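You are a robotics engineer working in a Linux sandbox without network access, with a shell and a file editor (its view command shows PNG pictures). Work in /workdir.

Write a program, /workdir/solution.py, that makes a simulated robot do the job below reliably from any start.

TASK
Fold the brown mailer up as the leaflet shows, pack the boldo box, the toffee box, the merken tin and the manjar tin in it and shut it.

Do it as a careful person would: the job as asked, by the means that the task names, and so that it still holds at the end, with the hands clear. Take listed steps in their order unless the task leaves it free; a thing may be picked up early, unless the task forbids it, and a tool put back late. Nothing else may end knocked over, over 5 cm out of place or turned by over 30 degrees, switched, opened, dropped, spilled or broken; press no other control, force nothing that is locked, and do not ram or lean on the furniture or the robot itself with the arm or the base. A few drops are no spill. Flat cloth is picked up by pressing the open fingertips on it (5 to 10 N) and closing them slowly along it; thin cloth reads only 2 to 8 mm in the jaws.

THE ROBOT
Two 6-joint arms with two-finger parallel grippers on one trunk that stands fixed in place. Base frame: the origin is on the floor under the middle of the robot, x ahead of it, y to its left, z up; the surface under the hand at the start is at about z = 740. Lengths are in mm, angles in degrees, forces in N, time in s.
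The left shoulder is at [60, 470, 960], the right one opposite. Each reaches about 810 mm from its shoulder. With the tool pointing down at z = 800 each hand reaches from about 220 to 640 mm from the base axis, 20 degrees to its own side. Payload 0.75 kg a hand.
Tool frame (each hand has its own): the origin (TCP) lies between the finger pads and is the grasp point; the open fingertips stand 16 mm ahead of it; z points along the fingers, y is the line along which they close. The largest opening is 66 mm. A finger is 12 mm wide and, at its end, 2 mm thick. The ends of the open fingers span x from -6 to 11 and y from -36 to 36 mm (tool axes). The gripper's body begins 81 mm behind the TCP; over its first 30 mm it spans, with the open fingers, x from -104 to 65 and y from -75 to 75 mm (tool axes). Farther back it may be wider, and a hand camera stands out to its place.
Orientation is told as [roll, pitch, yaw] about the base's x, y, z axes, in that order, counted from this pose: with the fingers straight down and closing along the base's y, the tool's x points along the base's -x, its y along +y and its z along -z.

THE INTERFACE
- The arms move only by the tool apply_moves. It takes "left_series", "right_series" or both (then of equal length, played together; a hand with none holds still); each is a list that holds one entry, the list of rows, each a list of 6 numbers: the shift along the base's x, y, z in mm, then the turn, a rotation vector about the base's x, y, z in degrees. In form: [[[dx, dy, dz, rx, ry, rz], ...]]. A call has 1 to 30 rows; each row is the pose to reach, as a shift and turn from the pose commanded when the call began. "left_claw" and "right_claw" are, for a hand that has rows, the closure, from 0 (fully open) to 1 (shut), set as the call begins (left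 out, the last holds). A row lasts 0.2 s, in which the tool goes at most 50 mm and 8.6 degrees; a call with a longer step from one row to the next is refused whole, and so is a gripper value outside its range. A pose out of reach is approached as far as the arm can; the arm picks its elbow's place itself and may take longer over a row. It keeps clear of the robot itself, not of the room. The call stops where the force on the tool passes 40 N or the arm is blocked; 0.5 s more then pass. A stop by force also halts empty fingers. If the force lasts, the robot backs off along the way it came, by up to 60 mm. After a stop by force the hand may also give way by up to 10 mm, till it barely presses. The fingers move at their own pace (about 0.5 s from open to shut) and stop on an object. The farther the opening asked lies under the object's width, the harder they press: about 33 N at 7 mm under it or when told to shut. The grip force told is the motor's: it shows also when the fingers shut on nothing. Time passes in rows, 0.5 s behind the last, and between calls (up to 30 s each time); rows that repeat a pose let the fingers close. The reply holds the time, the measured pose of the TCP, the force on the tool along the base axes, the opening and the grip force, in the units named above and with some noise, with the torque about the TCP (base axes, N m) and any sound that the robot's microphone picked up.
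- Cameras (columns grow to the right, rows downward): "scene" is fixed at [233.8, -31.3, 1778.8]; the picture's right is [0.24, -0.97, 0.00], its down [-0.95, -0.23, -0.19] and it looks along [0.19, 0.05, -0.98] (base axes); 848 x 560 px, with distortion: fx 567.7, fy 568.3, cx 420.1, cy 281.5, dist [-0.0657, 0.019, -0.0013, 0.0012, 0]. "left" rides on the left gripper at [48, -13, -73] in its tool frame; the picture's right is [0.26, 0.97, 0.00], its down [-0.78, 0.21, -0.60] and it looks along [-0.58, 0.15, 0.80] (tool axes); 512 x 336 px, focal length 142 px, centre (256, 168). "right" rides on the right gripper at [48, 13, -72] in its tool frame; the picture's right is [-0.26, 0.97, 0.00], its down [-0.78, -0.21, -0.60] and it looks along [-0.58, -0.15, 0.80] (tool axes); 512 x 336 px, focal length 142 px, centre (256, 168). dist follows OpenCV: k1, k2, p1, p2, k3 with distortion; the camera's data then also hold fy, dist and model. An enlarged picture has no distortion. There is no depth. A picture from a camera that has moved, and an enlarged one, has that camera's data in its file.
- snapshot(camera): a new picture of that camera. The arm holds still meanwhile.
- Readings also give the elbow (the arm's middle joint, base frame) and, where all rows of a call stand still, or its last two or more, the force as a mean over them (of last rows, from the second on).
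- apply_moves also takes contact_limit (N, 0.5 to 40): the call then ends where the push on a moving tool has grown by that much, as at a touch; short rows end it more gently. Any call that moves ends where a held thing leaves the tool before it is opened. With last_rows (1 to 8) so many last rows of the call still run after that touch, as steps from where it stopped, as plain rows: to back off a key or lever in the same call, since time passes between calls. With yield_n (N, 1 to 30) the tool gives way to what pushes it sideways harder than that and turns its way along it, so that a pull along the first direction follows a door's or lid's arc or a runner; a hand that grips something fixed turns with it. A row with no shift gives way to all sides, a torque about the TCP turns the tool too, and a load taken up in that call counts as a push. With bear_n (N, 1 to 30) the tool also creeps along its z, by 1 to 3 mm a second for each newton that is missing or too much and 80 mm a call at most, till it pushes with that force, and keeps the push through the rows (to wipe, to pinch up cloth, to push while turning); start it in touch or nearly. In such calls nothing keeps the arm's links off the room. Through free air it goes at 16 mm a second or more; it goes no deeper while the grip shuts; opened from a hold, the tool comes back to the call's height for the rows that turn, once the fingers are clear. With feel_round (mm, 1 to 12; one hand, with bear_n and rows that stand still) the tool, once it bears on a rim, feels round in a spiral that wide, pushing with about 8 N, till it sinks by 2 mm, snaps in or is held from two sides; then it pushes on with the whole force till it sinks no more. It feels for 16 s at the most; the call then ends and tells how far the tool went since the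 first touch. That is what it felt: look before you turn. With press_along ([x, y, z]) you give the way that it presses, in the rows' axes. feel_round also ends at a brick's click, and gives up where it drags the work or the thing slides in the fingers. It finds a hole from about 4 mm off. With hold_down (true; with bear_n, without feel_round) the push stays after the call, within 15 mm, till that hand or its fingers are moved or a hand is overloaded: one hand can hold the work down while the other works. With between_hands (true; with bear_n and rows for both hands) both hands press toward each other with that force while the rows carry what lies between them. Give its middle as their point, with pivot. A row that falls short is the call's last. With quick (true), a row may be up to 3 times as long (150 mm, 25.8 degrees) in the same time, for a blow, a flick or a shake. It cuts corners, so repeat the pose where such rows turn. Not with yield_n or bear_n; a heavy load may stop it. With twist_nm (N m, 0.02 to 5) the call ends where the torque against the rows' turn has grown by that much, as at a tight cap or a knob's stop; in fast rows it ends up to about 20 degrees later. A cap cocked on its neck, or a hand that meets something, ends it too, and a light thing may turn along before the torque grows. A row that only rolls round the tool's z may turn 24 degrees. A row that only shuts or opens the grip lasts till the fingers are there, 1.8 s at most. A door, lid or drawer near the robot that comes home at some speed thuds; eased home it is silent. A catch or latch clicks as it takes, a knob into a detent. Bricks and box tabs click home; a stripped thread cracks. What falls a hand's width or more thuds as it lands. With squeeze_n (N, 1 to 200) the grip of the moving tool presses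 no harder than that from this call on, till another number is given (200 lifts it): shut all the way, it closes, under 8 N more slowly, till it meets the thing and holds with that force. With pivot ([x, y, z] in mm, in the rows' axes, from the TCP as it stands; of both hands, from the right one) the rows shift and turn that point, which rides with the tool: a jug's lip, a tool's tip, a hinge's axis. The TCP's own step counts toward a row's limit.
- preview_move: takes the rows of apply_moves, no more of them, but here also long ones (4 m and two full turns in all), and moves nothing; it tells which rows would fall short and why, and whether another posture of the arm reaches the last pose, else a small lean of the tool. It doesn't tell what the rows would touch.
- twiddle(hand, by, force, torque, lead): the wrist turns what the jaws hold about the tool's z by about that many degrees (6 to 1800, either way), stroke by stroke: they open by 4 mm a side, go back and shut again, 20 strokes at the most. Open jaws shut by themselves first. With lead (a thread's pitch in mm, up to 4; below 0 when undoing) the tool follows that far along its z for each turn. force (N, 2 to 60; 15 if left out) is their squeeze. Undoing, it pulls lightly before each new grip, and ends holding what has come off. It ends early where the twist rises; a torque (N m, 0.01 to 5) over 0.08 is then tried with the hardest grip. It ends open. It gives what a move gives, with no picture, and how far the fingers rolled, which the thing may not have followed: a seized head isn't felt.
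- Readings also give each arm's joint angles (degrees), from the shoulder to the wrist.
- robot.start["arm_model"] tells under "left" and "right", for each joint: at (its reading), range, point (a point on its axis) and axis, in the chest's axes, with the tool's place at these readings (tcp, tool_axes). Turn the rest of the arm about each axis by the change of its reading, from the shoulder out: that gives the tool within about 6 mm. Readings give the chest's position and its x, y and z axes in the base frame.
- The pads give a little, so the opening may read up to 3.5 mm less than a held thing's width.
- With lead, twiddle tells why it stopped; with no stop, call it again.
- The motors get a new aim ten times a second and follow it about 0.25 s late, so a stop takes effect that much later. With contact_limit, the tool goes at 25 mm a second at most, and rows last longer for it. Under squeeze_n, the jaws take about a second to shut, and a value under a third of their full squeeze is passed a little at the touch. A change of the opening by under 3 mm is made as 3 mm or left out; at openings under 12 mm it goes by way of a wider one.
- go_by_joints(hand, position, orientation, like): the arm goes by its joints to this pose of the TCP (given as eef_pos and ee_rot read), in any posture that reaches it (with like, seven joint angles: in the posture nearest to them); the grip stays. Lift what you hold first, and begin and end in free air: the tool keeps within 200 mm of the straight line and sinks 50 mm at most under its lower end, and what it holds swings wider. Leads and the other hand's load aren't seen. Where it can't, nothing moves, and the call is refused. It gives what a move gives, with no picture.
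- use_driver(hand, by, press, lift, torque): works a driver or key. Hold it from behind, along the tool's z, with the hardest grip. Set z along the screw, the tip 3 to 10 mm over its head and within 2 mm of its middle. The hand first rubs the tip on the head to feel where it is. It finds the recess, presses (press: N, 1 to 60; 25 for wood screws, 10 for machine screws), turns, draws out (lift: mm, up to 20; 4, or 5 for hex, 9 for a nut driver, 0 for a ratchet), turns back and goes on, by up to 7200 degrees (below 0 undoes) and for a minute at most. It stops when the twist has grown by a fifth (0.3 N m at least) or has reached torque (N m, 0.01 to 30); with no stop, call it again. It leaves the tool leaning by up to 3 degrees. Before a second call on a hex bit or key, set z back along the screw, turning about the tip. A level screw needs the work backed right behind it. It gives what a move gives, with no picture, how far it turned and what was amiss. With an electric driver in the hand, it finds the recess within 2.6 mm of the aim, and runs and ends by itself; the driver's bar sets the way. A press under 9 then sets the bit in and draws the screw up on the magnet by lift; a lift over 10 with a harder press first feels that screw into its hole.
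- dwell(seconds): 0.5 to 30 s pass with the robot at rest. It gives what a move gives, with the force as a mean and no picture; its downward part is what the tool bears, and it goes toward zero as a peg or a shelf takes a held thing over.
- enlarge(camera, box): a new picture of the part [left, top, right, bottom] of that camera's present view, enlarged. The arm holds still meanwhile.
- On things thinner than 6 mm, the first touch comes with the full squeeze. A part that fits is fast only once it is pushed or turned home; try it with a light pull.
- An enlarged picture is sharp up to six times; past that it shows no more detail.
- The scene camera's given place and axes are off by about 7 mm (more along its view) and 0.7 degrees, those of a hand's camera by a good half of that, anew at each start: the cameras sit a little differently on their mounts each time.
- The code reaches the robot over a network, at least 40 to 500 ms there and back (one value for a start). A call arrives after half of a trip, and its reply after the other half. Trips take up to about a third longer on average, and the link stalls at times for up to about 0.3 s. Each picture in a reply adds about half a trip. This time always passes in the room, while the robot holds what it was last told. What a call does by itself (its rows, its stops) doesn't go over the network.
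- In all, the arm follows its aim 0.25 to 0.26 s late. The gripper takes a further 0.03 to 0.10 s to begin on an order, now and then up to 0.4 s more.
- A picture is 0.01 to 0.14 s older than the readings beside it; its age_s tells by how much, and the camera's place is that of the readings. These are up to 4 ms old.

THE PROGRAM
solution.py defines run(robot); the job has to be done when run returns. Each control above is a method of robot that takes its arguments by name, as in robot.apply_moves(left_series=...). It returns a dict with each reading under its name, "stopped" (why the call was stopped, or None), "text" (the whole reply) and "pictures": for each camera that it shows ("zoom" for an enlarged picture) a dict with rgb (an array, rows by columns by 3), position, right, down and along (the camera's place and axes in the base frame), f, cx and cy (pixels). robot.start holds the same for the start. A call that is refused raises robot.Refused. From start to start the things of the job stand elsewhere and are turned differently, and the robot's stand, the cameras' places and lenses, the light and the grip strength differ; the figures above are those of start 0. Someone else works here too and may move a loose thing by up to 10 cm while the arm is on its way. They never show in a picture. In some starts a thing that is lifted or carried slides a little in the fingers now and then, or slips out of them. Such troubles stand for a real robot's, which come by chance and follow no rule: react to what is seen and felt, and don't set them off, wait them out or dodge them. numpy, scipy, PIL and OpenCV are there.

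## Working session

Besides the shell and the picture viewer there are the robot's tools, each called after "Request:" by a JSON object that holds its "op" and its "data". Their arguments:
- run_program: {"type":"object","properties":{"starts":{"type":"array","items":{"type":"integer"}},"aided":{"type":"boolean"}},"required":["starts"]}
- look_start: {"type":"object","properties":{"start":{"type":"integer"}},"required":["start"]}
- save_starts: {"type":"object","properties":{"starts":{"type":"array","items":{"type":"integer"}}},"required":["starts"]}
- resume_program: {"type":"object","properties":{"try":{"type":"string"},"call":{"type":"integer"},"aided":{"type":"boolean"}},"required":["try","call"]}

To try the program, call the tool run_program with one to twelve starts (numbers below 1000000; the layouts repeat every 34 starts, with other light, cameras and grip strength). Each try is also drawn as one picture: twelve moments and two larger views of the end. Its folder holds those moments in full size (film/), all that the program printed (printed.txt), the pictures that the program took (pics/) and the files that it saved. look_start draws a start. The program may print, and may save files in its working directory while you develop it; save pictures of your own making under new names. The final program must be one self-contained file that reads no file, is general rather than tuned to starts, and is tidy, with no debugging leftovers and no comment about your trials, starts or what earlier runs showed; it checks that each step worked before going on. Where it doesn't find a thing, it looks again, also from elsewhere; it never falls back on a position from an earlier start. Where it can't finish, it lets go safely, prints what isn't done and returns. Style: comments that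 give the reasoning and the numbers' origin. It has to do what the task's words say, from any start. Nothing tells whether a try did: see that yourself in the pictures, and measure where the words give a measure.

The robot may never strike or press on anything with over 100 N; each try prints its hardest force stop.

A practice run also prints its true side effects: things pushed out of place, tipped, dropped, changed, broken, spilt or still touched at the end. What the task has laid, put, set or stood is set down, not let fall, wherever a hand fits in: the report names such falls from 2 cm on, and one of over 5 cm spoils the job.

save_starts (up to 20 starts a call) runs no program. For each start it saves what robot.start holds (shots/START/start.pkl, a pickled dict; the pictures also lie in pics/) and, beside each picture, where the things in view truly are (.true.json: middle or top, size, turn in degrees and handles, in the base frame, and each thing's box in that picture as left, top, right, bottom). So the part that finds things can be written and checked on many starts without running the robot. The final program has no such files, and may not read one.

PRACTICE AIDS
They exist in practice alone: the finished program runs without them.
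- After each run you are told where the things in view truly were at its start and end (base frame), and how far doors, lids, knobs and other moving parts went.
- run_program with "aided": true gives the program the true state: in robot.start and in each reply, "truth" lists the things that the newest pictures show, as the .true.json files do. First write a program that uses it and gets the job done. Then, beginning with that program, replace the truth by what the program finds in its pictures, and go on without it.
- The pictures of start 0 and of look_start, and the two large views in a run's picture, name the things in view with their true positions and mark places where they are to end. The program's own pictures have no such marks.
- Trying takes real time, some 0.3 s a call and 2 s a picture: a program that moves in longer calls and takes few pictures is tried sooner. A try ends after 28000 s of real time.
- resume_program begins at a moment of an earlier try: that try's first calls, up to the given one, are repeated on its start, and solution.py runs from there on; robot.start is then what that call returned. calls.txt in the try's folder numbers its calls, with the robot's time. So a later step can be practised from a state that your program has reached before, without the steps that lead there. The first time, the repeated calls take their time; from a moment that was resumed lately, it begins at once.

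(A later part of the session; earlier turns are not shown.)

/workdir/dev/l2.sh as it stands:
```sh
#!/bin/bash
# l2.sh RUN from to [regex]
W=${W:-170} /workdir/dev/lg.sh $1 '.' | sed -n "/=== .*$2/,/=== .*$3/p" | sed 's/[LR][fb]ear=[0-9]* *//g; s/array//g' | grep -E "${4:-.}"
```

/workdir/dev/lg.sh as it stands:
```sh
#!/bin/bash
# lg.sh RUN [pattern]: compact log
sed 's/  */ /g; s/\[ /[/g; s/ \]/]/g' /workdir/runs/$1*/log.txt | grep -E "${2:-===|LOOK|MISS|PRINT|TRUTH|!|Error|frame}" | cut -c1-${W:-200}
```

```bash
cd /workdir; cat dev/harness.py 2>/dev/null | head -200; cat dev/dry.py; cat dev/st.py
```

```text
# ---------------------------------------------------------------- practice harness
import pickle, base64, traceback, builtins, sys, time as _t
np.set_printoptions(precision=1, suppress=True, linewidth=220)
_log = open('log.txt', 'w'); _T0 = _t.time()
def log(*a): builtins.print(*a, file=_log, flush=True)
def print(*a): builtins.print(*a); log('PRINT', *a)
TRUTH = {}; CALLS = [0]; MARKS = {}; LAST = {}; FRAME = [0, 0, 0]; JOB = []
CENTRE = {'back': (86.2, 0), 'front': (-85.7, 0), 'lid': (170.5, 0), 'tuck': (251.3, 0), 'floor': (0, 0)}
for _h, _s in SIDE.items(): CENTRE |= {f'{_h} {k}': (u, _s * v) for k, (u, v) in {'back ear': (84.8, 124.9), 'front ear': (-84.8, 124.8), 'outer': (0, 132.9), 'top': (0, 165.9), 'inner': (0, 198.1), 'wing': (171.3, 113.5)}.items()}
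def short(k):
    for a, b in {'left': 'L', 'right': 'R', 'front': 'f', 'back': 'b', 'outer': 'out', 'inner': 'in', ' ': ''}.items(): k = k.replace(a, b)
    return k
def panel_name(k): return 'floor' if k == 'brown mailer' else k.replace('brown mailer ', '').replace(' wall top', ' top').replace(' wall', '').replace('lid wing', 'wing').replace(' flap', '')
def note_truth(r):
    for t in r.get('truth') or []: TRUTH[panel_name(t['name'])] = dict(t, call=CALLS[0])
def true_mailer(since):
    """in the true frame, from the parts seen since that call"""
    names = [k for k in PANELS if k != 'floor']; fresh = [k for k in PANELS if k in TRUTH and TRUTH[k]['call'] >= since]
    f = TRUTH['floor']; x0 = np.r_[f['centre'][:2], f['yaw'] + 90, [TRUTH.get(k, {}).get('now', 0) for k in names]]
    mk = lambda x: Mailer((*x[:2], TABLE), x[2], dict(zip(names, x[3:])))
    if 'DRY' in globals() or len(fresh) < 2: return mk(x0)
    def misses(x): m = mk(x); return np.concatenate([(m.on(k, *CENTRE[k]) - TRUTH[k]['centre']) * (1, 1, 0.3) for k in fresh]) / 0.4
    return mk(refine(misses, x0, x0, np.r_[20, 20, 10, [0.1 if k in fresh else 20 for k in names]], (50, 10, 4, 3))[0])
def to_mine(p): return np.r_[(rot(Z, FRAME[2]) @ vec(*p[:2], 0))[:2] + FRAME[:2], p[2]]
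def mine(m): return Mailer(to_mine(m.origin), m.yaw + FRAME[2], m.folds)
def tell(m): return f"{m.origin[:2]} {m.yaw:.1f} " + ' '.join(f'{short(k)}={v:.0f}' for k, v in m.folds.items() if abs(v) > 1.5)
class Logged:
    def __init__(s, robot): s._r = robot; s.start = robot.start; s.Refused = robot.Refused; note_truth(robot.start)
    def __getattr__(s, k):
        f = getattr(s._r, k)
        def g(*a, **kw):
            r = f(*a, **kw); CALLS[0] += 1; note_truth(r); LAST['r'] = r
            extra = [l for l in r['text'].split('\n') if l and not l.startswith(('t:', 'stops so far', 'left_', 'right_', 'chest', 'left joints', 'right joints', 'truth', 'picture'))]
            if extra and k not in ('snapshot', 'enlarge'): log(f'   ![{CALLS[0]}]', ' / '.join(extra)[:200])
            return r
        return g
def _flat(o):
    if isinstance(o, Logged): return ('@robot',)
    if globals().get(type(o).__name__) is type(o): return ('@obj', id(o), type(o).__name__, _flat(o.__dict__))
    if type(o) is dict: return {k: ('@zeros', v.shape) if k == 'rgb' else _flat(v) for k, v in o.items()}
    if type(o) in (list, tuple): return type(o)(_flat(v) for v in o)
    return o
def _build(o, robot, seen):
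    if type(o) is tuple and o and isinstance(o[0], str):
        if o[0] == '@robot': return robot
        if o[0] == '@zeros': return np.zeros(o[1], np.uint8)
        if o[0] == '@obj':
            if o[1] not in seen:
                c = globals()[o[2]]; seen[o[1]] = x = c.__new__(c); x.__dict__.update(_build(o[3], robot, seen))
            return seen[o[1]]
    if type(o) is dict: return {k: _build(v, robot, seen) for k, v in o.items()}
    if type(o) in (list, tuple): return type(o)(_build(v, robot, seen) for v in o)
    return o
def mark(name):
    MARKS[name] = (CALLS[0], pickle.dumps((_flat(JOB[0]), TRUTH, FRAME)))
    pickle.dump(MARKS, open('marks.pkl', 'wb')); log(f"=== {name}: call {CALLS[0]}, t {LAST.get('r', {}).get('t', 0):.0f}, real {_t.time() - _T0:.0f}")
def caller():
    f = sys._getframe(2); out = []
    while f and len(out) < 2:
        if f.f_code.co_name not in ('go', 'move', 'approach', '_move', 'settle', '<lambda>', 'insist', 'carry'): out.append(f.f_code.co_name + ('' if out else f':{f.f_lineno}'))
        f = f.f_back
    return out[0]
_move = Rig.move
def move(rig, ways, *a, **k):
    try: return _move(rig, ways, *a, **k)
    finally:
        m = JOB[0].mailer; who = caller(); snap = ''
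        if any(who.startswith(w) for w in SNAP) and not k.get('free') and 'DRY' not in globals():
            rig.robot.snapshot(camera='scene')
            if 'floor' in TRUTH: snap = f"| tilt {TRUTH['floor']['tilt']} " + tell(mine(true_mailer(CALLS[0])))
        if m: log(f'[{CALLS[0]}]', who, *[f"{h[0]} {m.own(rig.arm[h].tip)} e {rig.arm[h].tip - rig.arm[h].aim[0]} F {np.round(rig.arm[h].force).astype(int)} w{rig.arm[h].width:.0f}" for h in ways], snap)
Rig.move = move
_View = View.__init__
def _view_init(v, picture, pose=None): _View(v, picture, pose); v.picture = picture
View.__init__ = _view_init
def record(kind, views, **data):
    if 'DRY' in globals(): return
    pics = [({k: x for k, x in v.picture.items() if k != 'rgb'}, cv2.imencode('.png', np.uint8(v.picture['rgb']))[1], v.pose) for v in views]
    pickle.dump(dict(data, views=pics), open(f'{kind}_{CALLS[0]:04d}.pkl', 'wb'))
flat = lambda m: (m.origin, m.yaw, m.folds)
_read = globals().get('read_mailer')
def read_mailer(views, before, expected):
    t0 = _t.time(); found = None; share = 1; true = mine(true_mailer(CALLS[0] - len(views) + 1)) if 'floor' in TRUTH else None
    record('look', views, before=flat(before), expected=expected, true=true and flat(true), fresh=[k for k in TRUTH if TRUTH[k]['call'] > CALLS[0] - len(views)], card=JOB[0].eyes.card)
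    try: found, share = _read(views, before, expected)
    except Failed as e:
        log('   VISION failed:', e)
        if TRUST: raise
    if true: log(f'[{CALLS[0]}] LOOK true', f"tilt {TRUTH['floor']['tilt']}", tell(true))
    if found: log(f'[{CALLS[0]}] LOOK seen', tell(found), f'(share {share:.2f}, {_t.time() - t0:.1f} s)')
    if true and found:
        off = {k: found.folds[k] - v for k, v in true.folds.items() if abs(found.folds[k] - v) > 3}; d = found.origin - true.origin
        log('      MISS', d[:2], f'{found.yaw - true.yaw:.1f}', ' '.join(f'{short(k)}{v:+.0f}' for k, v in off.items()))
        if not TRUST and (share <= 0.7 or np.linalg.norm(d) > 4 or abs(found.yaw - true.yaw) > 2 or any(abs(v) > (9 if 'top' not in k and 'inner' not in k else 15) for k, v in off.items())): found = None; share = 1; log('      USING TRUTH')
    return found or true, share
_find = find_good
def find_good(view, name, card, floor=0.0):
    found, miss = _find(view, name, card, floor); t = TRUTH.get(name); fresh = t and t['call'] == CALLS[0]
    true = t and Good(name, to_mine(t['centre']), t['yaw'] + FRAME[2]); far = view.pose[0][2] > 1400
    record('good_' + name[:3], [view], name=name, card=card, floor=floor, true=t and (true.centre, true.yaw, t['tilt'], fresh))
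    log(f'[{CALLS[0]}] GOOD', name, 'scene' if far else 'hand', found and (found.centre, round(found.yaw), found.order), f'miss {miss:.1f}', t and f"true {true.centre} {true.yaw:.0f} tilt {t['tilt']} {'' if fresh else 'STALE'}")
    if not TRUST and fresh:
        bad = not found or miss >= 3.5 or np.linalg.norm(found.centre - true.centre) > (25 if far else 4) or not found.round and abs((found.yaw - true.yaw + 90) % 180 - 90) > (25 if far else 6)
        if bad: log('      USING TRUTH'); return true, 0
    return found, miss
_calibrate = Arm.calibrate
def calibrate(arm, sights): LAST['cal'] = _calibrate(arm, sights); return LAST['cal']
Arm.calibrate = calibrate
_fit_arm = Eyes.fit_arm
def fit_arm(eyes, hand, *a):
    try: _fit_arm(eyes, hand, *a)
    finally: log('   calibrated', hand, LAST.get('cal'), 'foot', eyes.rig.arm[hand].fix[17:])
Eyes.fit_arm = fit_arm
def set_frame(job):
    if 'floor' not in TRUTH: return
    t = true_mailer(CALLS[0]); FRAME[2] = job.mailer.yaw - t.yaw; FRAME[:2] = (job.mailer.origin - rot(Z, FRAME[2]) @ t.origin)[:2]
    log('   frame: mailer off by', (job.mailer.origin - t.origin)[:2], f'{FRAME[2]:.1f}')
def _after(name):
    f = getattr(Job, name)
    def g(job, *a, **k): out = f(job, *a, **k); set_frame(job); return out
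    setattr(Job, name, g)
_after('locate_blank'); _after('calibrate')
_steps = Job.steps
def steps(job):
    skipping = RESUME
    for what, step in _steps(job):
        if skipping and what != RESUME[2]: continue
        skipping = False; mark(what)
        if what == STOP: return
        yield what, step
    mark('end')
Job.steps = steps
_Job = Job.__init__
def _job_init(job, robot):
    JOB.append(job)
    if not RESUME: return _Job(job, robot)
    CALLS[0] = RESUME[0]; obj, truth, FRAME[:] = pickle.loads(base64.b64decode(RESUME[1])); TRUTH.update(truth)
    job.__dict__.update(_build(obj, robot, {}).__dict__)
Job.__init__ = _job_init
_run = run
def run(robot):
    try: _run(Logged(robot))
    except Exception: log(traceback.format_exc()[-1500:]); builtins.print('EXC', traceback.format_exc()[-300:])
"""dry.py starts...: ../solution.py on a kinematic stand-in; catches exceptions, reach errors and near hits"""
import os,pickle,sys,json,collections
N=int(sys.argv[1]); os.makedirs(f'/workdir/tmp/dry{N}',exist_ok=True); os.chdir(f'/workdir/tmp/dry{N}')
G={'__name__':'sol','DRY':1}; exec(compile(open('/workdir/solution.py').read(),'solution.py','exec'),G); globals().update({k:G[k] for k in ('np','Rotation','rot','DOWN','TIP','HANDS','Z','Mailer','Good','GOODS')})
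O={}; exec(open('/workdir/dev/off.py').read(),O); HITS={}; LOW=[]; FULL=os.environ.get('FULL')
S=O['start'](N); T={t['name']:t for t in json.load(open(f'/workdir/shots/{N}/pics/000_scene.true.json'))['things']}
for k in range(N%34,200,34):
    if os.path.exists(f'/workdir/shots/{k}'): T={t['name']:t for t in json.load(open(f'/workdir/shots/{k}/pics/000_scene.true.json'))['things']}|T
def stack():
    f=sys._getframe(); out=[]
    while f: out.append(f); f=f.f_back
    return {f.f_code.co_name:f for f in out[::-1]}
def where():
    st=stack(); names=[k for k in st if hasattr(G['Job'],k) and k not in('go','until','fold','carry','insist')]
    return '/'.join(f'{k}' for k in names[-2:])+f':{st[names[-1]].f_lineno}'+('(swing)' if 'swing' in st else '')
def check(s,h,swing=False):
    job=G['JOB'][0]; a=s.arm[h]; tip,R=a.chain(s.q[h])[:2]; other=[k for k in HANDS if k!=h][0]; hits={}
    if job.mailer is None: return
    H={k:tip+p@R.T for k,p in O['hull'](s.w[h],h).items()}; P=np.vstack(list(H.values()))
    if 'prepare' not in stack() and 'pack' not in stack(): LOW.append(P[P[:,2]<790])
    d=np.maximum(P[:,0]-195,P[:,2]-853).min()
    if d<8:
        i=np.maximum(P[:,0]-195,P[:,2]-853).argmin(); hits['base']=d; hits['base x']=P[i,0]-195; hits['base z']=P[i,2]-853
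    for k,p in H.items():
        if not k.startswith('fing') and p[:,2].min()<746: hits[k+'/table']=p[:,2].min()-740
    held=stack().get('put_aside') or stack().get('pack'); held=held and held.f_locals['name']
    for n,g in job.goods.items():
        if n!=held and n not in PACKED:
            L=np.abs((P-g.centre)@rot(Z,g.yaw))-np.array([g.length,g.width,g.height])/2; d=np.linalg.norm(L.clip(0),axis=1).min()
            if d<8: hits[n]=d
    if held and 'carry' in stack():
        for n,g in job.goods.items():
            if n!=held and n not in PACKED and np.linalg.norm((g.centre-tip)[:2])<60 and tip[2]-job.goods[held].height+14<g.centre[2]+g.height/2+3: hits['load/'+n]=np.linalg.norm((g.centre-tip)[:2])
    t2,R2=s.arm[other].chain(s.q[other])[:2]
    if np.linalg.norm(t2-tip)<330:
        from scipy.spatial import cKDTree
        d=cKDTree(np.vstack([t2+p@R2.T for p in O['hull'](s.w[other],other).values()])).query(P)[0].min()
        if d<25: hits['hands']=d
    if swing or FULL:
        for c in filter(None,O['clear'](job.mailer,h,tip,R,s.w[h],lim=6).split(', ')):
            k,d=c.rsplit(' ',1)
            if swing or not k.startswith('fing'): hits[k]=int(d)
    for k,d in hits.items():
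        e=HITS.setdefault((where(),h[0]),{}); e[k]=min(e.get(k,99),int(d))
class Fake:
    n=0; rows=0; calls=collections.Counter()
    class Refused(Exception): pass
    def __init__(s):
        s.start=S; s.arm={h:G['Arm'](h,S) for h in HANDS}
        s.cmd={h:(a.command[0]-a.command[1]@TIP,a.command[1]) for h,a in s.arm.items()}; s.w={h:a.width for h,a in s.arm.items()}; s.q={h:a.q for h,a in s.arm.items()}
    def reply(s,kind,text=''):
        s.calls[kind]+=1; r={'text':text,'stopped':None,'pictures':dict(S['pictures'],zoom=S['pictures']['left'])}
        for h,a in s.arm.items():
            p,R=a.chain(s.q[h])[:2]; r[h+'_eef_pos']=p-R@TIP; r[h+'_ee_rot']=Rotation.from_matrix(R@DOWN.T).as_euler('xyz',degrees=True)
            r[h+'_joint angles']=np.insert(s.q[h],2,0); r[h+'_contact_force']=[0,0,0]; r[h+'_wrist_torque']=[0,0,0]; r[h+'_gripper_width']=s.w[h]; r[h+'_grip_force']=0
        return r
    def apply_moves(s,**k):
        st=stack()
        for h,a in s.arm.items():
            if h+'_series' not in k: continue
            p0,R0=s.cmd[h]; s.rows+=len(k[h+'_series'][0])
            if h+'_claw' in k: s.w[h]=66*(1-k[h+'_claw'])
            if 'pick' in st and s.w[h]<1: s.w[h]=G['JOB'][0].goods[st['pick'].f_locals['name']].width-1.5
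            if 'tilt_wall' in st and k.get('squeeze_n')==20: s.w[h]=51
            for row in np.array(k[h+'_series'][0]):
                p,R=p0+row[:3],rot(row[3:])@R0; q=a.solve(a.chain,p+R@TIP,R,s.q[h])
                if q is None: print('no ik',where(),h,p); continue
                if np.abs(q-s.q[h]).max()>25: HITS.setdefault((where(),h[0]),{})['fast joints']=int(np.abs(q-s.q[h]).max())
                s.q[h]=q; s.n+=1
                if s.n%3==0: check(s,h)
            s.cmd[h]=(p,R); check(s,h)
        return s.reply('move','heard: click' if 'latch' in st else '')
    def go_by_joints(s,hand,position,orientation,like):
        q0=s.q[hand]
        for k in np.linspace(0,1,7)[1:]: s.q[hand]=q0+k*(np.delete(like,2)-q0); check(s,hand,True)
        s.q[hand]=np.delete(like,2); s.cmd[hand]=(np.array(position),Rotation.from_euler('xyz',orientation,degrees=True).as_matrix()@DOWN); return s.reply('swing')
    def __getattr__(s,k): return lambda *a,**kw: s.reply(k)
A=G['Arm']; A.PRIOR=A.PRIOR*0; A.command_for=lambda a,q,strain,drag,o=None: a.chain(q)[:2]; A.calibrate=lambda a,s: 0
t=T['brown mailer']; G['find_blank']=lambda v: (setattr(v,'card',np.ones(3)),Mailer((*t['centre'][:2],740),t['yaw']+90))[1]
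G['place_camera']=lambda v,b,d: (setattr(v,'card',np.ones(3)),(v.pose,200))[1]; G['read_mailer']=lambda v,b,e: (b.but(e),1)
PACKED=[]; _pack=G['Job'].pack; G['Job'].pack=lambda j,name: (_pack(j,name),PACKED.append(name)); G['areas_inside']=lambda *a: {n:999*(n in PACKED) for n in GOODS}
def fg(view,name,card,floor=0):
    g=G['JOB'][0].goods.get(name); t=T.get(name,{'centre':(450,300*(1 if 'box' in name else -1),755),'yaw':0}); return g or Good(name,t['centre'],t['yaw']),0
G['find_good']=fg
f=Fake(); G['_inner_run'](f)
L=open('log.txt').read().split('\n')
if any('Traceback' in l for l in L): print('\n'.join(L[-8:]))
print(N,dict(f.calls),'rows',f.rows)
for (w,h),d in HITS.items(): print('  ',w,h,d)
pickle.dump(np.vstack(LOW) if LOW else 0,open('low.pkl','wb'))
"""st.py RUN: per step, the count of looks, failures and big misses"""
import sys,glob,re
for d in sorted(glob.glob(f'/workdir/runs/{sys.argv[1]}*')):
    out=[]; name=None
    L=open(d+'/log.txt').read().split('=== ')[1:]
    for part in L:
        name=part.split(':')[0].replace('the ','').replace('packing ','').replace('making ','').replace('left ','L').replace('right ','R').split(' ')[0]
        n=part.count('LOOK true'); sh=len(re.findall(r'\] shift:',part))//5; dr=len(re.findall(r'\] drag:\d+ l [^\n]* r ',part)); 
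        big=[m for m in re.findall(r'MISS +\[ *(\S+) +(\S+) *\] (\S+) ?(.*)',part) if abs(float(m[0]))>3 or abs(float(m[1]))>3 or abs(float(m[2]))>1.5 or re.search(r'(?<!top)(?<!in)[+-]\d\d',m[3])]
        out.append(f"{name}:{n}"+(f"s{sh}" if sh else '')+('!'*part.count('PRINT'))+(f'{[" ".join(b) for b in big]}' if big else ''))
    print(d.split('_')[-1],' '.join(out)[:420])
```

```bash
cd /workdir; W=200 dev/l2.sh 095_start26 'the left wing' 'end' | cut -c1-230
```

```text
=== the left wing: call 830, t 0, real 1420
[833] hold_tuck:1541 r [56.1 -113.2 195.5] e [-5.2 0.2 0.2] F [-14 -10 -3] w36 
[834] hold_tuck:1542 r [65.1 -35.3 183.5] e [4.1 -0.2 -0.3] F [-19 -15 -4] w36 
[835] hold_tuck:1543 r [62.6 -36. 180.9] e [1.7 -0.9 -3.] F [23 21 4] w36 
[836] hold_tuck:1543 r [61.5 -36.7 185.1] e [0.6 -1.7 1.3] F [24 18 3] w36 
[837] hold_tuck:1543 r [59.7 -34.2 185.5] e [-1.3 0.7 1.7] F [-17 -16 -4] w36 
[838] hold_tuck:1544 r [60.1 -33.3 185.4] e [-0.9 1.7 1.5] F [0 2 4] w2 
[839] hold_tuck:1545 r [60.1 -33.4 185.4] e [-0.9 1.6 1.5] F [6 5 15] w2 
[842] sweep:1358 l [86.9 163.5 142.2] e [-3. -2.6 -1.3] F [3 0 4] w0 
[843] sweep:1359 l [76.6 131.2 123.2] e [2.4 2.2 0.8] F [2 0 4] w0 
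[844] sweep:1360 l [36.3 60.3 122.5] e [-2.2 -0.5 -1.] F [-10 7 4] w0 
[846] sweep:1362 l [27.7 198. 169.3] e [-1.4 -0.5 -1.5] F [12 -2 -6] w0 
[847] release:1198 r [61.9 -32.8 189.4] e [0.9 2.2 5.5] F [-7 -6 -8] w2 
[848] release:1199 r [63.9 -30.4 189.4] e [1.9 2.5 0.1] F [-4 -4 2] w36 
[849] release:1200 r [63.9 -163.8 208.] e [-0.6 2.4 -0.5] F [19 10 1] w36 
[856] LOOK true tilt 0 [408.6 -4.2] 1.9 f=89 b=90 Lout=90 Ltop=84 Lin=95 Lwing=92 Rout=90 Rtop=81 Rin=98
[856] LOOK seen [406.8 -3.7] 2.0 f=90 b=91 lid=-3 Lout=92 Ltop=80 Lin=95 Lwing=95 Rout=90 Rtop=77 Rin=100 (share 0.91, 1.4 s)
 MISS [-1.7 0.5] 0.1 Lfear-8 Lbear+8 Ltop-3 Rfear+10 Rbear+11 Rtop-4
=== the right wing: call 856, t 0, real 1485
[859] hold_tuck:1541 l [56. 112.4 194.9] e [-4.4 -1.3 -0.3] F [-15 10 -3] w36 
[860] hold_tuck:1542 l [61.1 36.9 182.] e [1.3 2. -1.8] F [-18 16 -4] w36 
[861] hold_tuck:1543 l [61.9 36.3 184.4] e [2. 1.4 0.6] F [-19 17 -4] w36 
[862] hold_tuck:1543 l [61.2 34.7 183.2] e [1.4 -0.2 -0.6] F [-18 17 -4] w36 
[863] hold_tuck:1543 l [59.3 33.5 182.9] e [-0.5 -1.5 -0.9] F [22 -18 2] w36 
[864] hold_tuck:1544 l [58.9 34.2 183.7] e [-0.9 -0.8 -0.1] F [23 -20 1] w2 
[865] hold_tuck:1545 l [58. 34.5 183.3] e [-1.8 -0.6 -0.5] F [-2 -1 7] w2 
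[868] sweep:1358 r [88.7 -165.5 141.1] e [-1. -0.2 -2.2] F [2 0 3] w0 
[869] sweep:1359 r [73.1 -130.2 123.] e [-0.7 -1.7 0.7] F [2 -1 4] w0 
[870] sweep:1360 r [57.8 -83. 123.] e [21.7 -21.6 -0.6] F [-9 -14 4] w0 
[872] sweep:1362 r [28.3 -196.8 170.7] e [0.7 1.7 -0.2] F [11 3 -6] w0 
[873] release:1198 l [59.6 34.2 187.2] e [-0.2 -0.8 3.4] F [6 -5 -3] w2 
[874] release:1199 l [58.7 34.4 188.1] e [-0.9 0.2 0.9] F [-9 9 -3] w36 
[875] release:1200 l [61.1 170.2 209.5] e [1.2 0.2 2.2] F [16 -10 1] w36 
[882] LOOK true tilt 0 [407.4 -5.2] 1.7 f=90 b=90 lid=-2 Lout=90 Ltop=84 Lin=95 Lwing=92 Rout=90 Rtop=81 Rin=98 Rwing=34
[882] LOOK seen [406.1 -4.9] 1.8 f=90 b=90 lid=-2 tuck=-2 Lout=91 Ltop=81 Lin=95 Lwing=93 Rout=90 Rtop=76 Rin=100 Rwing=34 (share 0.92, 1.3 s)
 MISS [-1.3 0.4] 0.2 Lfear-9 Lbear+8 Ltop-3 Rfear+11 Rbear+11 Rtop-5
[885] hold_tuck:1541 l [59.4 114.4 192.7] e [-2.6 0.8 -2.5] F [-14 10 -3] w36 
[886] hold_tuck:1542 l [63.1 35.9 182.5] e [2.1 1. -1.3] F [-20 18 -4] w36 
[887] hold_tuck:1543 l [62. 34.9 183.6] e [1. -0.1 -0.2] F [22 -19 2] w36 
[888] hold_tuck:1543 l [60.4 35.1 185.5] e [-0.7 0.1 1.7] F [-18 17 -4] w36 
[889] hold_tuck:1543 l [60.9 34.8 182.5] e [-0.2 -0.3 -1.3] F [-3 3 3] w36 
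[890] hold_tuck:1544 l [60.3 34.5 181.4] e [-0.8 -0.5 -2.4] F [19 -17 0] w2 
[891] hold_tuck:1545 l [60.4 36.4 180.5] e [-0.7 1.4 -3.3] F [8 -7 11] w2 
[894] sweep:1358 r [57.6 -170.5 142.7] e [-3.4 0.3 -1.5] F [2 0 5] w0 
[895] sweep:1359 r [53.4 -132.1 123.5] e [2.1 -0.5 0.4] F [-11 -4 4] w0 
[896] sweep:1360 r [37.1 -60.8 122.3] e [-0.7 -0.2 -1.3] F [-9 -8 3] w0 
[898] sweep:1362 r [29.1 -199.2 169.] e [0.8 -0.7 -2.] F [12 3 -7] w0 
[899] release:1198 l [62. 34.4 189.2] e [1. -0.5 5.4] F [-6 5 -8] w2 
[900] release:1199 l [62. 34.2 192.8] e [-0. -0.3 3.6] F [-15 12 -3] w36 
[901] release:1200 l [64.5 169.1 213.] e [1.1 -0.8 1.1] F [18 -10 2] w36 
[908] LOOK true tilt 0 [413.7 -7.2] 1.8 f=89 b=89 Lout=90 Ltop=84 Lin=95 Lwing=92 Rout=90 Rtop=81 Rin=98 Rwing=90
[908] LOOK seen [412.1 -7.1] 1.9 f=90 b=90 lid=-2 tuck=-3 Lout=91 Ltop=81 Lin=95 Lwing=92 Rout=90 Rtop=77 Rin=100 Rwing=93 (share 0.94, 1.1 s)
 MISS [-1.6 0.2] 0.0 Lfear-8 Lbear+8 Rfear+11 Rbear+11 Rtop-5
=== the tuck: call 908, t 0, real 1619
[911] hold_tuck:1541 l [57.2 113.1 196.3] e [-3.2 -0.5 1.] F [-14 11 -5] w36 
[912] hold_tuck:1542 l [61.4 36.6 181.7] e [1.7 1.7 -2.1] F [-18 17 -5] w36 
[913] hold_tuck:1543 l [62.3 36.1 186.3] e [2.6 1.2 2.5] F [3 -1 -6] w36 
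[914] hold_tuck:1543 l [59.1 33.9 183.4] e [-0.6 -1.1 -0.4] F [23 -19 4] w36 
[915] hold_tuck:1543 l [56.3 35.8 183.2] e [-3.4 0.7 -0.6] F [-2 3 -6] w36 
[916] hold_tuck:1544 l [62.3 34.9 183.1] e [2.7 0. -0.7] F [8 -7 0] w2 
[917] hold_tuck:1545 l [63.4 34.9 182.8] e [3.7 0. -1.] F [-7 6 8] w2 
[918] bend_tuck:1554 l [43. 30.5 164.4] e [-2. -4.6 -2.2] F [-4 9 11] w2 
[920] bend_tuck:1556 l [-30.2 35.5 134.8] e [1.3 0.6 -5.8] F [3 -10 -1] w2 
[922] bend_tuck:1558 l [-4. 34.9 158.1] e [0.3 -0.1 -4.5] F [-2 2 -1] w2 
[923] release:1198 l [-2.4 35.5 159.8] e [1.9 0.5 -2.8] F [0 0 -2] w2 
[924] release:1199 l [-0.8 33.6 156.9] e [1.7 -1.9 -2.9] F [-4 8 3] w36 
[925] release:1200 l [-49.1 178.1 168.3] e [3. -1. -0.9] F [3 -8 -8] w36 
[930] LOOK true tilt 0 [418.7 -5.7] 2.9 f=89 b=91 lid=25 tuck=50 Lout=90 Ltop=84 Lin=95 Lwing=92 Rout=90 Rtop=81 Rin=98 Rwing=90
[930] LOOK seen [417.9 -5.2] 2.9 f=91 b=91 lid=24 tuck=54 Lout=91 Ltop=81 Lin=95 Lwing=93 Rout=90 Rtop=77 Rin=100 Rwing=93 (share 0.91, 1.1 s)
 MISS [-0.8 0.5] 0.0 tuck+4 Lfear-8 Lbear+8 Rfear+11 Rbear+11 Rtop-5
=== shutting the lid: call 930, t 0, real 1671
[933] shut:1601 r [4.6 7.2 175.6] e [-1.5 -0.9 -2.3] F [-14 -14 -3] w52 
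[934] shut:1602 r [6.4 9.6 179.] e [0.2 1.7 1.1] F [-15 -16 -3] w52 
[935] shut:1602 r [6.2 4.8 175.5] e [0.3 -3.2 -2.4] F [19 20 1] w52 
[936] shut:1602 r [9.2 6.6 180.2] e [3.2 -1.3 2.3] F [-15 -14 -2] w52 
[937] follow:1593 r [-27.5 8.5 127.8] e [0.7 0.6 3.5] F [13 14 0] w52 
[938] follow:1593 r [-30. 8.6 122.1] e [-1.3 0.9 0.3] F [9 11 1] w52 
[939] follow:1593 r [-29.2 8.5 124.1] e [-1.7 1.2 0.8] F [-6 -6 -2] w52 
[941] shut:1606 l [80. 10.9 47.2] e [-0.9 -1.2 -0.8] F [-17 11 5] w0 
[942] shut:1607 l [81.9 12.4 46.9] e [1. 0.5 -1.1] F [14 -9 -7] w0 
[943] shut:1607 l [80.9 11.9 48.2] e [-0. -0.1 0.2] F [20 -13 -8] w0 
[945] shut:1608 l [68.7 13.1 46.3] e [-0.3 1.1 -1.7] F [22 -12 -8] w0 | tilt 0 [418.7 -5.7] 2.9 f=90 b=91 lid=44 tuck=69 Lout=90 Ltop=84 Lin=95 Lwing=92 Rout=89 Rto
[946] follow:1593 r [-21.8 9.7 112.9] e [-0.2 2.5 3.3] F [-15 -12 5] w52 l [65.4 12.7 46.1] e [-3.6 0.5 -1.9] F [10 -4 -1] w0 
[947] follow:1593 r [-21.8 9.5 112.5] e [0.2 3.5 4.5] F [12 16 1] w52 l [65.3 12.7 46.] e [-3.7 0.5 -2.] F [10 -5 -1] w0 
[948] follow:1593 r [-13.5 7. 98.2] e [-2.6 0.9 3.3] F [-15 -12 8] w53 l [66.3 13. 45.6] e [-2.6 0.9 -2.4] F [6 -3 -2] w0 
[949] follow:1593 r [-11.6 7.8 96.8] e [-2.2 1. 2.4] F [-17 -13 7] w53 l [66.9 13. 45.6] e [-2.1 0.9 -2.4] F [7 -2 -1] w0 
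[950] follow:1593 r [-13.9 7.2 87.3] e [-0.5 0.5 1.2] F [8 13 1] w53 l [67.1 13.4 45.8] e [-1.9 1.3 -2.2] F [-1 4 0] w0 
[951] follow:1593 r [-16. 7.3 81.1] e [-0.3 0.6 1.3] F [8 14 -1] w53 l [67. 13.3 44.8] e [-2. 1.2 -3.2] F [15 -8 -1] w0 
[952] follow:1593 r [-20.1 5.8 72.4] e [2.2 -0.8 0.9] F [7 12 -4] w52 l [65.7 13.7 44.6] e [-3.3 1.6 -3.4] F [-6 6 4] w0 
[953] follow:1593 r [-21. 5.5 72.3] e [4.1 -2.5 -0.8] F [5 10 -5] w52 l [65.3 14. 44.6] e [-3.7 1.8 -3.4] F [1 2 2] w0 
[954] follow:1593 r [-21.6 4.9 72.7] e [5.8 -4.8 -2.] F [0 2 -7] w52 l [65.2 14. 44.6] e [-3.8 1.8 -3.4] F [1 2 3] w0 
[955] follow:1593 r [-23.2 6.4 75.2] e [10.6 -5.2 3.3] F [-12 -13 4] w52 l [64.3 14.4 43.2] e [-4.7 2.1 -4.8] F [10 -2 0] w0 
[956] follow:1593 r [-24.2 6. 72.7] e [13.5 -6.6 4.1] F [-4 -4 6] w53 l [64.3 14.4 43.1] e [-4.7 2.1 -4.9] F [9 -2 2] w0 
[957] follow:1593 r [-24.5 6.1 71.7] e [16.4 -7.8 4.7] F [0 -1 9] w53 l [64.2 14.4 43.] e [-4.8 2.1 -5.] F [8 -1 2] w0 
[959] shut:1614 r [-31.4 6.3 74.2] e [2.9 -1.5 0.3] F [-7 -10 4] w66 l [68. 12.4 47.7] e [-1. 0.3 -0.3] F [0 -1 -8] w0 | tilt 0 [413.9 -5.3] 6.3 f=90 b=91 lid=74 tuck=101 Lout=90 Lto
[961] shut:1615 l [91.8 133. 148.7] e [2.8 1.1 0.7] F [18 -8 -5] w0 | tilt 0 [413.9 -5.4] 6.3 f=90 b=91 lid=74 tuck=101 Lout=89 Ltop=84 Lin=95 Lwing=92 Rout=89 Rtop
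[964] shut:1617 r [-31.8 6.2 79.2] e [12. -1.2 12.1] F [-3 -4 22] w66 | tilt 0 [413.6 -5.4] 6.5 f=89 b=91 lid=76 tuck=101 Lout=89 Ltop=84 Lin=95 Lwing=92 Rout=90 Rt
[967] shut:1619 r [-47.2 -108.4 176.8] e [-3.7 3.5 -0.3] F [12 10 -2] w66 | tilt 0 [412.9 -4.6] 6.5 f=89 b=91 lid=75 tuck=101 Lout=90 Ltop=84 Lin=95 Lwing=92 Rout=9
[973] LOOK true tilt 0 [412.8 -4.8] 6.6 f=89 b=91 lid=75 tuck=101 Lout=90 Ltop=84 Lin=95 Lwing=92 Rout=90 Rtop=81 Rin=98 Rwing=90
[973] LOOK seen [411.6 -3.8] 6.5 f=91 b=92 lid=86 tuck=89 Lout=91 Ltop=79 Lin=95 Lwing=93 Rout=90 Rtop=80 Rin=100 Rwing=93 (share 0.88, 1.9 s)
 MISS [-1.3 1.] -0.1 lid+11 tuck-11 Lfear-8 Lbear+7 Ltop-6 Rfear+11 Rbear+11
=== end: call 973, t 0, real 1752
```

```bash
cd /workdir; W=200 dev/l2.sh 095_start8 'the left wing' 'end' | cut -c1-230 | head -90; cat dev/off.py
```

```text
=== the left wing: call 797, t 0, real 1301
[800] hold_tuck:1541 r [56. -112.1 193.4] e [-4.2 1.3 -1.9] F [-13 -10 -2] w36 
[801] hold_tuck:1542 r [62.9 -37.1 183.6] e [3.1 -2. -0.2] F [-17 -16 -4] w36 
[802] hold_tuck:1543 r [61.1 -35.4 184.] e [1.3 -0.4 0.2] F [21 19 3] w36 
[803] hold_tuck:1543 r [60. -35.3 184.6] e [0.2 -0.3 0.8] F [21 18 2] w36 
[804] hold_tuck:1543 r [59.3 -35.3 184.1] e [-0.5 -0.3 0.3] F [12 10 -1] w36 
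[805] hold_tuck:1544 r [60.3 -34.3 184.3] e [0.4 0.8 0.4] F [-6 -7 1] w2 
[806] hold_tuck:1545 r [60.4 -34.4 184.2] e [0.5 0.7 0.3] F [-1 -2 10] w2 
[809] sweep:1358 l [87.6 162.2 143.4] e [-1.9 -3.5 -0.1] F [3 0 4] w0 
[810] sweep:1359 l [74.9 132. 121.5] e [1.1 3.3 -0.9] F [3 0 3] w0 
[811] sweep:1360 l [35.8 61.9 123.] e [-1.6 1.2 -0.5] F [-10 8 2] w0 
[813] sweep:1362 l [27.9 199.2 169.8] e [-0.1 0.8 -1.1] F [11 -2 -6] w0 
[814] release:1198 r [60.8 -33.7 184.5] e [1. 1.3 0.6] F [9 9 -4] w2 
[815] release:1199 r [59.9 -31.2 187.5] e [-1. 2.5 3.] F [-6 -6 2] w36 
[816] release:1200 r [60.6 -165.3 206.9] e [0.2 1.8 0.3] F [18 10 1] w36 
[823] LOOK true tilt 0 [406.7 -5.6] 1.3 f=90 b=90 Lout=90 Ltop=83 Lin=96 Lwing=90 Rout=90 Rtop=81 Rin=98
[823] LOOK seen [406.1 -6.] 1.5 f=90 b=91 lid=-2 Lout=90 Ltop=84 Lin=93 Lwing=90 Rout=92 Rtop=71 Rin=97 (share 0.93, 1.3 s)
 MISS [-0.6 -0.4] 0.2 Lfear+10 Lbear+9 Lin-3 Rfear+16 Rbear+13 Rtop-9
=== the right wing: call 823, t 0, real 1361
[826] hold_tuck:1541 l [57.5 113.1 193.5] e [-1.8 -0.5 -1.8] F [-14 9 -3] w36 
[827] hold_tuck:1542 l [60.3 35.8 183.9] e [1.5 0.8 0.] F [-18 16 -4] w36 
[828] hold_tuck:1543 l [60.1 36. 184.] e [1.3 1. 0.1] F [-18 17 -5] w36 
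[829] hold_tuck:1543 l [57.9 35.5 183.2] e [-0.9 0.4 -0.6] F [23 -20 2] w36 
[830] hold_tuck:1543 l [58.9 35.4 184.7] e [0. 0.4 0.9] F [23 -21 4] w36 
[831] hold_tuck:1544 l [60.7 33.8 185.4] e [1.9 -1.1 1.6] F [-20 16 0] w2 
[832] hold_tuck:1545 l [60.6 34.2 185.4] e [1.8 -0.8 1.6] F [-8 6 8] w2 
[835] sweep:1358 r [87.9 -163.9 142.8] e [-1.2 1.4 -0.8] F [2 0 4] w0 
[836] sweep:1359 r [72.9 -130.3 122.5] e [-0.3 -1.8 0.] F [3 0 4] w0 
[837] sweep:1360 r [34.9 -61.5 121.7] e [-1.4 -0.9 -1.7] F [-10 -7 5] w0 
[839] sweep:1362 r [28.3 -199.5 170.4] e [1.4 -1.1 -0.3] F [11 2 -5] w0 
[840] release:1198 l [61.2 33.4 185.3] e [2.4 -1.6 1.5] F [21 -20 1] w2 
[841] release:1199 l [62.3 31.7 186.8] e [1.1 -1.7 1.5] F [-14 12 -2] w36 
[842] release:1200 l [62.2 166.1 206.5] e [-0.9 -1.5 0.5] F [16 -9 1] w36 
[849] LOOK true tilt 0 [406.6 -8.] 1.1 f=89 b=89 Lout=90 Ltop=83 Lin=96 Lwing=90 Rout=90 Rtop=81 Rin=98 Rwing=90
[849] LOOK seen [405.9 -8.6] 1.1 f=91 b=91 lid=-3 tuck=-2 Lout=90 Ltop=84 Lin=93 Lwing=90 Rout=92 Rtop=72 Rin=96 Rwing=94 (share 0.91, 1.4 s)
 MISS [-0.7 -0.6] 0.1 Lfear+12 Lbear+9 Lin-3 Rfear+16 Rbear+13 Rtop-9 Rwing+4
=== the tuck: call 849, t 0, real 1424
[852] shift:1236 r [-56.4 -66. 67.9] e [-1.4 -0.5 -3.1] F [-2 -4 3] w24 
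[853] shift:1237 r [-51.9 -49.2 49.] e [3.8 10.9 17.6] F [-8 -8 16] w24 
[854] shift:1238 r [-47.4 -51.1 47.4] e [8.3 9.1 16.] F [3 9 33] w3 
[855] shift:1239 r [-45.7 -49. 48.2] e [10.1 1.4 16.8] F [-12 -15 32] w3 
 ![856] stopped in row 1 (right hand): the force on the tool passed its limit at 40 N (the readings are from after the stop); the commanded pose is now the measured one
[856] shift:1240 r [-45.8 -47.7 48.4] e [0. 0. 0.] F [3 5 3] w3 
PRINT moving the mailer: the move was stopped: stopped in row 1 (right hand): the force on the tool passed its limit at 40 N (the readings are from after the stop); the commanded pose is now the measu
[857] let_go:1044 r [-45.5 -47.8 48.5] e [0.2 -0.1 0.1] F [-4 -3 1] w3 
[858] let_go:1045 r [-45.2 -46.8 49.3] e [0.5 1. 0.9] F [-1 0 1] w19 
[859] let_go:1046 r [-46.1 -54.1 135.2] e [0.2 -1. -3.5] F [0 0 -9] w19 
[864] LOOK true tilt 0 [412.3 -8.1] 2.5 f=89 b=89 lid=13 Lout=90 Ltop=82 Lin=98 Lwing=90 Rout=90 Rtop=81 Rin=98 Rwing=91
[864] LOOK seen [410.7 -8.7] 3.4 f=91 b=94 lid=-5 tuck=-3 Lout=90 Ltop=84 Lin=93 Lwing=91 Rout=91 Rtop=72 Rin=96 Rwing=93 (share 0.71, 0.8 s)
 MISS [-1.5 -0.5] 0.9 b+5 lid-18 Lfear+15 Lbear+11 Lin-4 Rfear+16 Rbear+13 Rtop-9
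[867] shift:1236 r [-56.4 -66.6 70.9] e [-1.2 -1.2 -0.1] F [2 2 5] w24 
[868] shift:1237 r [-45.2 -53.2 50.3] e [10.3 7.4 18.9] F [-10 -12 20] w25 
[869] shift:1238 r [-36.6 -54.3 50.5] e [19. 6.8 19.1] F [8 7 35] w3 
[870] shift:1239 r [-36.2 -51. 50.] e [26.5 -1.7 18.6] F [-7 -16 29] w3 
 ![871] stopped in row 1 (right hand): the force on the tool passed its limit at 40 N (the readings are from after the stop); the commanded pose is now the measured one
[871] shift:1240 r [-33.5 -49.9 52.] e [0. 0. 0.] F [3 2 2] w3 
PRINT moving the mailer: the move was stopped: stopped in row 1 (right hand): the force on the tool passed its limit at 40 N (the readings are from after the stop); the commanded pose is now the measu
[872] let_go:1044 r [-33.4 -49.8 52.6] e [0.1 0.1 0.6] F [-1 -1 3] w3 
[873] let_go:1045 r [-35.4 -48.2 52.9] e [-2. 1.5 0.8] F [-1 1 2] w19 
[874] let_go:1046 r [-41.4 -57.1 136.7] e [-3.4 -2. -5.5] F [1 0 -7] w19 
[879] LOOK true tilt 0 [432.7 2.5] 7.0 f=89 b=88 lid=16 Lout=90 Ltop=82 Lin=97 Lwing=90 Rout=90 Rtop=82 Rin=98 Rwing=91
[879] LOOK seen [431.6 1.9] 7.4 f=90 b=96 lid=-5 tuck=-2 Lout=90 Ltop=84 Lin=93 Lwing=88 Rout=92 Rtop=73 Rin=96 Rwing=95 (share 0.73, 0.9 s)
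 MISS [-1.1 -0.6] 0.4 b+7 lid-22 Lfear+15 Lbear+11 Lin-4 Rfear+16 Rbear+13 Rtop-8 Rwing+5
[882] LOOK true tilt 0 [432.7 2.5] 7.0 f=89 b=88 lid=16 Lout=90 Ltop=82 Lin=97 Lwing=90 Rout=90 Rtop=82 Rin=98 Rwing=91
[882] LOOK seen [431.6 1.8] 7.1 f=89 b=98 lid=-7 tuck=-4 Lout=90 Ltop=85 Lin=93 Lwing=88 Rout=92 Rtop=74 Rin=96 Rwing=94 (share 0.76, 1.0 s)
 MISS [-1.1 -0.7] 0.1 b+10 lid-23 Lfear+17 Lbear+10 Lin-4 Rfear+16 Rbear+12 Rtop-8 Rwing+3
[885] shift:1236 r [-59.8 -64.4 70.5] e [-2.2 0.9 -0.5] F [2 2 4] w24 
[886] shift:1237 r [-47.4 -54.1 47.4] e [8.8 7. 16.] F [-10 -10 16] w24 
[887] shift:1238 r [-41.6 -56.5 47.] e [14.9 5.4 15.6] F [6 6 26] w3 
[888] shift:1239 r [-69.4 -54.6 46.8] e [19.5 -1. 15.4] F [12 7 15] w3 
 ![889] stopped in row 1 (right hand): the force on the tool passed its limit at 40 N (the readings are from after the stop); the commanded pose is now the measured one
[889] shift:1240 r [-77.3 -52.4 41.2] e [0. 0. 0.] F [0 1 -3] w2 
PRINT moving the mailer: the move was stopped: stopped in row 1 (right hand): the force on the tool passed its limit at 40 N (the readings are from after the stop); the commanded pose is now the measu
[890] let_go:1044 r [-75.7 -53.9 41.2] e [1.7 -1.2 -0.] F [1 1 -3] w2 
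[891] let_go:1045 r [-74.3 -54. 41.6] e [3.2 -1.2 0.4] F [4 6 -2] w18 
[892] let_go:1046 r [-73.5 -62.7 132.4] e [3.5 -1.9 1.3] F [0 0 -8] w18 
[898] LOOK true tilt 0 [420.5 -6.2] -0.0 f=89 b=89 lid=14 Lout=90 Ltop=82 Lin=97 Lwing=90 Rout=90 Rtop=82 Rin=97 Rwing=83
[898] LOOK seen [419.5 -7.] 0.0 f=89 b=99 lid=-7 tuck=-4 Lout=90 Ltop=85 Lin=93 Lwing=87 Rout=92 Rtop=75 Rin=96 Rwing=95 (share 0.71, 0.9 s)
 MISS [-1. -0.8] 0.0 b+10 lid-21 tuck-3 Lfear+16 Lbear+11 Lin-4 Rfear+16 Rbear+12 Rtop-7 Rwing+12
[901] shift:1236 r [-58.6 -66.2 70.7] e [-0.6 -0.6 -0.3] F [3 1 5] w24 
[902] shift:1237 r [-57. -59.9 31.4] e [0.1 0.1 -0.] F [-7 -9 4] w24 
[903] shift:1238 r [-56.4 -59.1 32.2] e [0.8 0.9 0.8] F [-7 -10 3] w2 
[904] shift:1239 r [-67.3 -55.7 31.2] e [2.4 -2.7 -0.2] F [11 13 -7] w2 
[905] shift:1240 r [-70.4 -52.9 31.3] e [-0.7 0.1 -0.] F [8 10 -7] w2 
[906] release:1198 r [-70.4 -52.9 31.4] e [-0.7 0.1 0.1] F [7 10 -6] w2 
[907] release:1199 r [-71.9 -51.1 32.3] e [-1.5 1.8 0.9] F [9 12 -6] w24 
[908] release:1200 r [-75.6 -61.7 122.] e [-1.7 1.9 0.5] F [1 1 -8] w24 
[914] LOOK true tilt 0 [406.5 -0.5] -0.5 f=89 b=89 lid=13 Lout=90 Ltop=82 Lin=97 Lwing=90 Rout=90 Rtop=82 Rin=97 Rwing=80
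[914] LOOK seen [405.4 -1.] 0.0 f=90 b=99 lid=-7 tuck=-7 Lout=90 Ltop=84 Lin=93 Lwing=88 Rout=91 Rtop=73 Rin=96 Rwing=95 (share 0.74, 0.9 s)
 MISS [-1.1 -0.4] 0.5 b+9 lid-20 tuck-6 Lfear+16 Lbear+11 Lin-4 Rfear+16 Rbear+12 Rtop-9 Rwing+14
import pickle, glob, numpy as np
exec(''.join(open(f).read() for f in sorted(glob.glob('/workdir/src/p*.py'))))
np.set_printoptions(precision=1, suppress=True, linewidth=200)
def start(n): return pickle.load(open(f'/workdir/shots/{n}/start.pkl','rb'))
def track(arm, poses, q=None, n=12):
    """joints along straight legs; returns list of q or None"""
    q = arm.q if q is None else q; out=[]
    p0,R0 = arm.true(q)[:2]
    for p1,R1 in poses:
        w = rvec(R1@R0.T)
        for k in range(1,n+1):
            q2 = arm.solve(arm.true, p0+(p1-p0)*k/n, rot(w,k/n)@R0, q)
            if q2 is None: out.append(None); return out
            q=q2
        out.append(q); p0,R0=p1,R1
    return out
def boxpts(x0,x1,y0,y1,d0,d1,n=5):
    g=np.array(np.meshgrid(*[np.linspace(0,1,n)]*3)).reshape(3,-1).T; g=g[((g==0)|(g==1)).any(1)]
    return np.array([x0,y0,-d0])+g*[x1-x0,y1-y0,d0-d1]
def hull(w,hand):
    P={}
    for nm,s in (('fing+',1),('fing-',-1)):
        pts=[]
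        for d in (0,4,8,13,19,26,34,42,51,60,74,88):
            hx=np.interp(d,[0,60,68,88],[7,30,30,20]); t=np.interp(d,[0,58,88],[2,27,25])
            pts+=[(x,s*(w/2+y),-d) for x in np.linspace(-hx,hx,5) for y in (0,t/2,t)]
        P[nm]=np.array(pts)
    P['rail']=np.vstack([boxpts(-32,24,y,y+38,88,111,4) for y in (-76,-38,0,38)])
    P['motor']=boxpts(-35,20,-22,22,111,150,4); P['wrist']=boxpts(-28,28,-32,32,150,230)
    P['d405']=np.array([(x,y,-d) for x0,d0,x1,d1 in((-104,110,-55,128),(-107,135,-70,150),(-55,128,-35,135)) for k in np.linspace(0,1,5) for x,d in [(x0+k*(x1-x0),d0+k*(d1-d0))] for y in np.linspace(-24,24,4)])
    c=-13*SIDE[hand]; P['cube']=boxpts(36,63,c-13,c+13,84,108,3)
    return P
def polydist(P,poly):
    a=poly; b=np.roll(poly,-1,0); e=b-a; d=P[:,None]-a
    t=np.clip((d*e).sum(2)/np.maximum((e*e).sum(1),1e-9),0,1); dist=np.linalg.norm(d-t[...,None]*e,axis=2).min(1)
    cr=((a[:,1]>P[:,None,1])!=(b[:,1]>P[:,None,1]))&(P[:,None,0]<a[:,0]+(P[:,None,1]-a[:,1])*e[:,0]/np.where(e[:,1]==0,1e-9,e[:,1]))
    return np.where(cr.sum(1)%2==1,0,dist),np.where(cr.sum(1)%2==1,dist,0)
def clear(m,hand,tip,R,w,other=None,lim=8):
    out=[]; H={k:tip+p@R.T for k,p in hull(w,hand).items()}
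    for k,P in H.items():
        z=P[:,2].min()-740
        if z<lim: out.append(f'{k}/table {z:.0f}')
        pl=np.maximum(P[:,0]-164,P[:,2]-828).min()
        if pl<lim: out.append(f'{k}/plate {pl:.0f}')
        for n in PANELS:
            Q,t=m.frame(n); L=(P-t)@Q; o,i=polydist(L[:,:2],PANELS[n][3]); d=np.hypot(o,L[:,2]).min()-1.4
            ins=o==0
            if ins.any() and L[ins,2].min()<0<L[ins,2].max(): d=-min(-L[ins,2].min(),L[ins,2].max(),i[np.abs(L[:,2])<12].max(initial=0))-1.4
            if d<lim and (t+Q@vec(*PANELS[n][3].mean(0),0))[2]>743: out.append(f'{k}/{n} {d:.0f}')
    if other:
        O=np.vstack([other[1]+p@other[2].T for p in hull(other[3],other[0]).values()]); A=np.vstack(list(H.values()))
        from scipy.spatial import cKDTree; out.append(f'hands {cKDTree(O).query(A)[0].min():.0f}')
    return ', '.join(out)
def ik(arm,tip,R):
    """all postures: both wrist flips, wrapped"""
    q0=arm.solve(arm.true,tip-215*R[:,2]-215*Z,DOWN,arm.q); out=[]
    if q0 is None: return []
    for q4 in (0,60,-60,120,-120):
        for q5 in (50,-40):
            for q6 in (-100,0,100):
                q=arm.solve(arm.true,tip,R,np.r_[q0[:3],q4,q5,q6])
                if q is not None:
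                    q=(q+180)%360-180
                    if not any(np.abs(q-p).max()<8 for p in out): out.append(q)
        if len(out)>1: break
    return [np.round(q).astype(int) for q in sorted(out,key=lambda q:-q[4])]
def scan(arm, poses, flip):
    """follow poses (dense) in one wrist posture; returns text with margins"""
    k=len(poses)//2; qs=[q for q in ik(arm,*poses[k]) if (q[4]<0)==flip and q[2]>0]
    if not qs: return 'no ik'
    out={}
    for seq in (range(k,len(poses)),range(k,-1,-1)):
        q=qs[0].astype(float)
        for i in seq:
            q=arm.solve(arm.true,*poses[i],q)
            if q is None: return f'lost at {i}'
            out[i]=q
    Q=np.array([out[i] for i in range(len(poses))]); mg=np.minimum(Q-arm.range[:,0],arm.range[:,1]-Q).min(0)
    return f'{"ok " if mg.min()>4 and np.abs(Q[:,4]).min()>12 else "BAD"} margin {mg.min():.0f}(q{mg.argmin()+1}) |q5|>{np.abs(Q[:,4]).min():.0f} q3>{Q[:,2].min():.0f}'
def sp(m,e,tau,v,r,th,back=0,spin=-90,s=1):
    a = cross(m.along(e, 0), Z); H = m.at(e * FRONT, s * v, 1.4); R0 = rot(m.along(1, 0), -s * tau) @ tool(m.yaw, 0, spin * s)
    T = rot(a, th - 90); return (H + T @ (r * Z - back * R0[:, 2]), T @ R0)
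def ep(m,e,tau,rad,z,al,back=0,spin=-90,s=1,wall=88):
    """pinch on an ear, folded by al about its crease"""
    nm='back' if e>0 else 'front'; k=m.but({nm:wall}); Q,t=k.frame(nm)
    up=Q@vec(e,0,0); P=k.on(nm,e*(FRONT+z),s*EAR); out=m.along(0,s)
    R0=rot(cross(m.along(e,0),Z),wall-90)@rot(m.along(1,0),-s*tau)@tool(m.yaw,0,spin*s); T=rot(up*e*s,al)
    return P+T@(rad*out-back*R0[:,2]),T@R0
```

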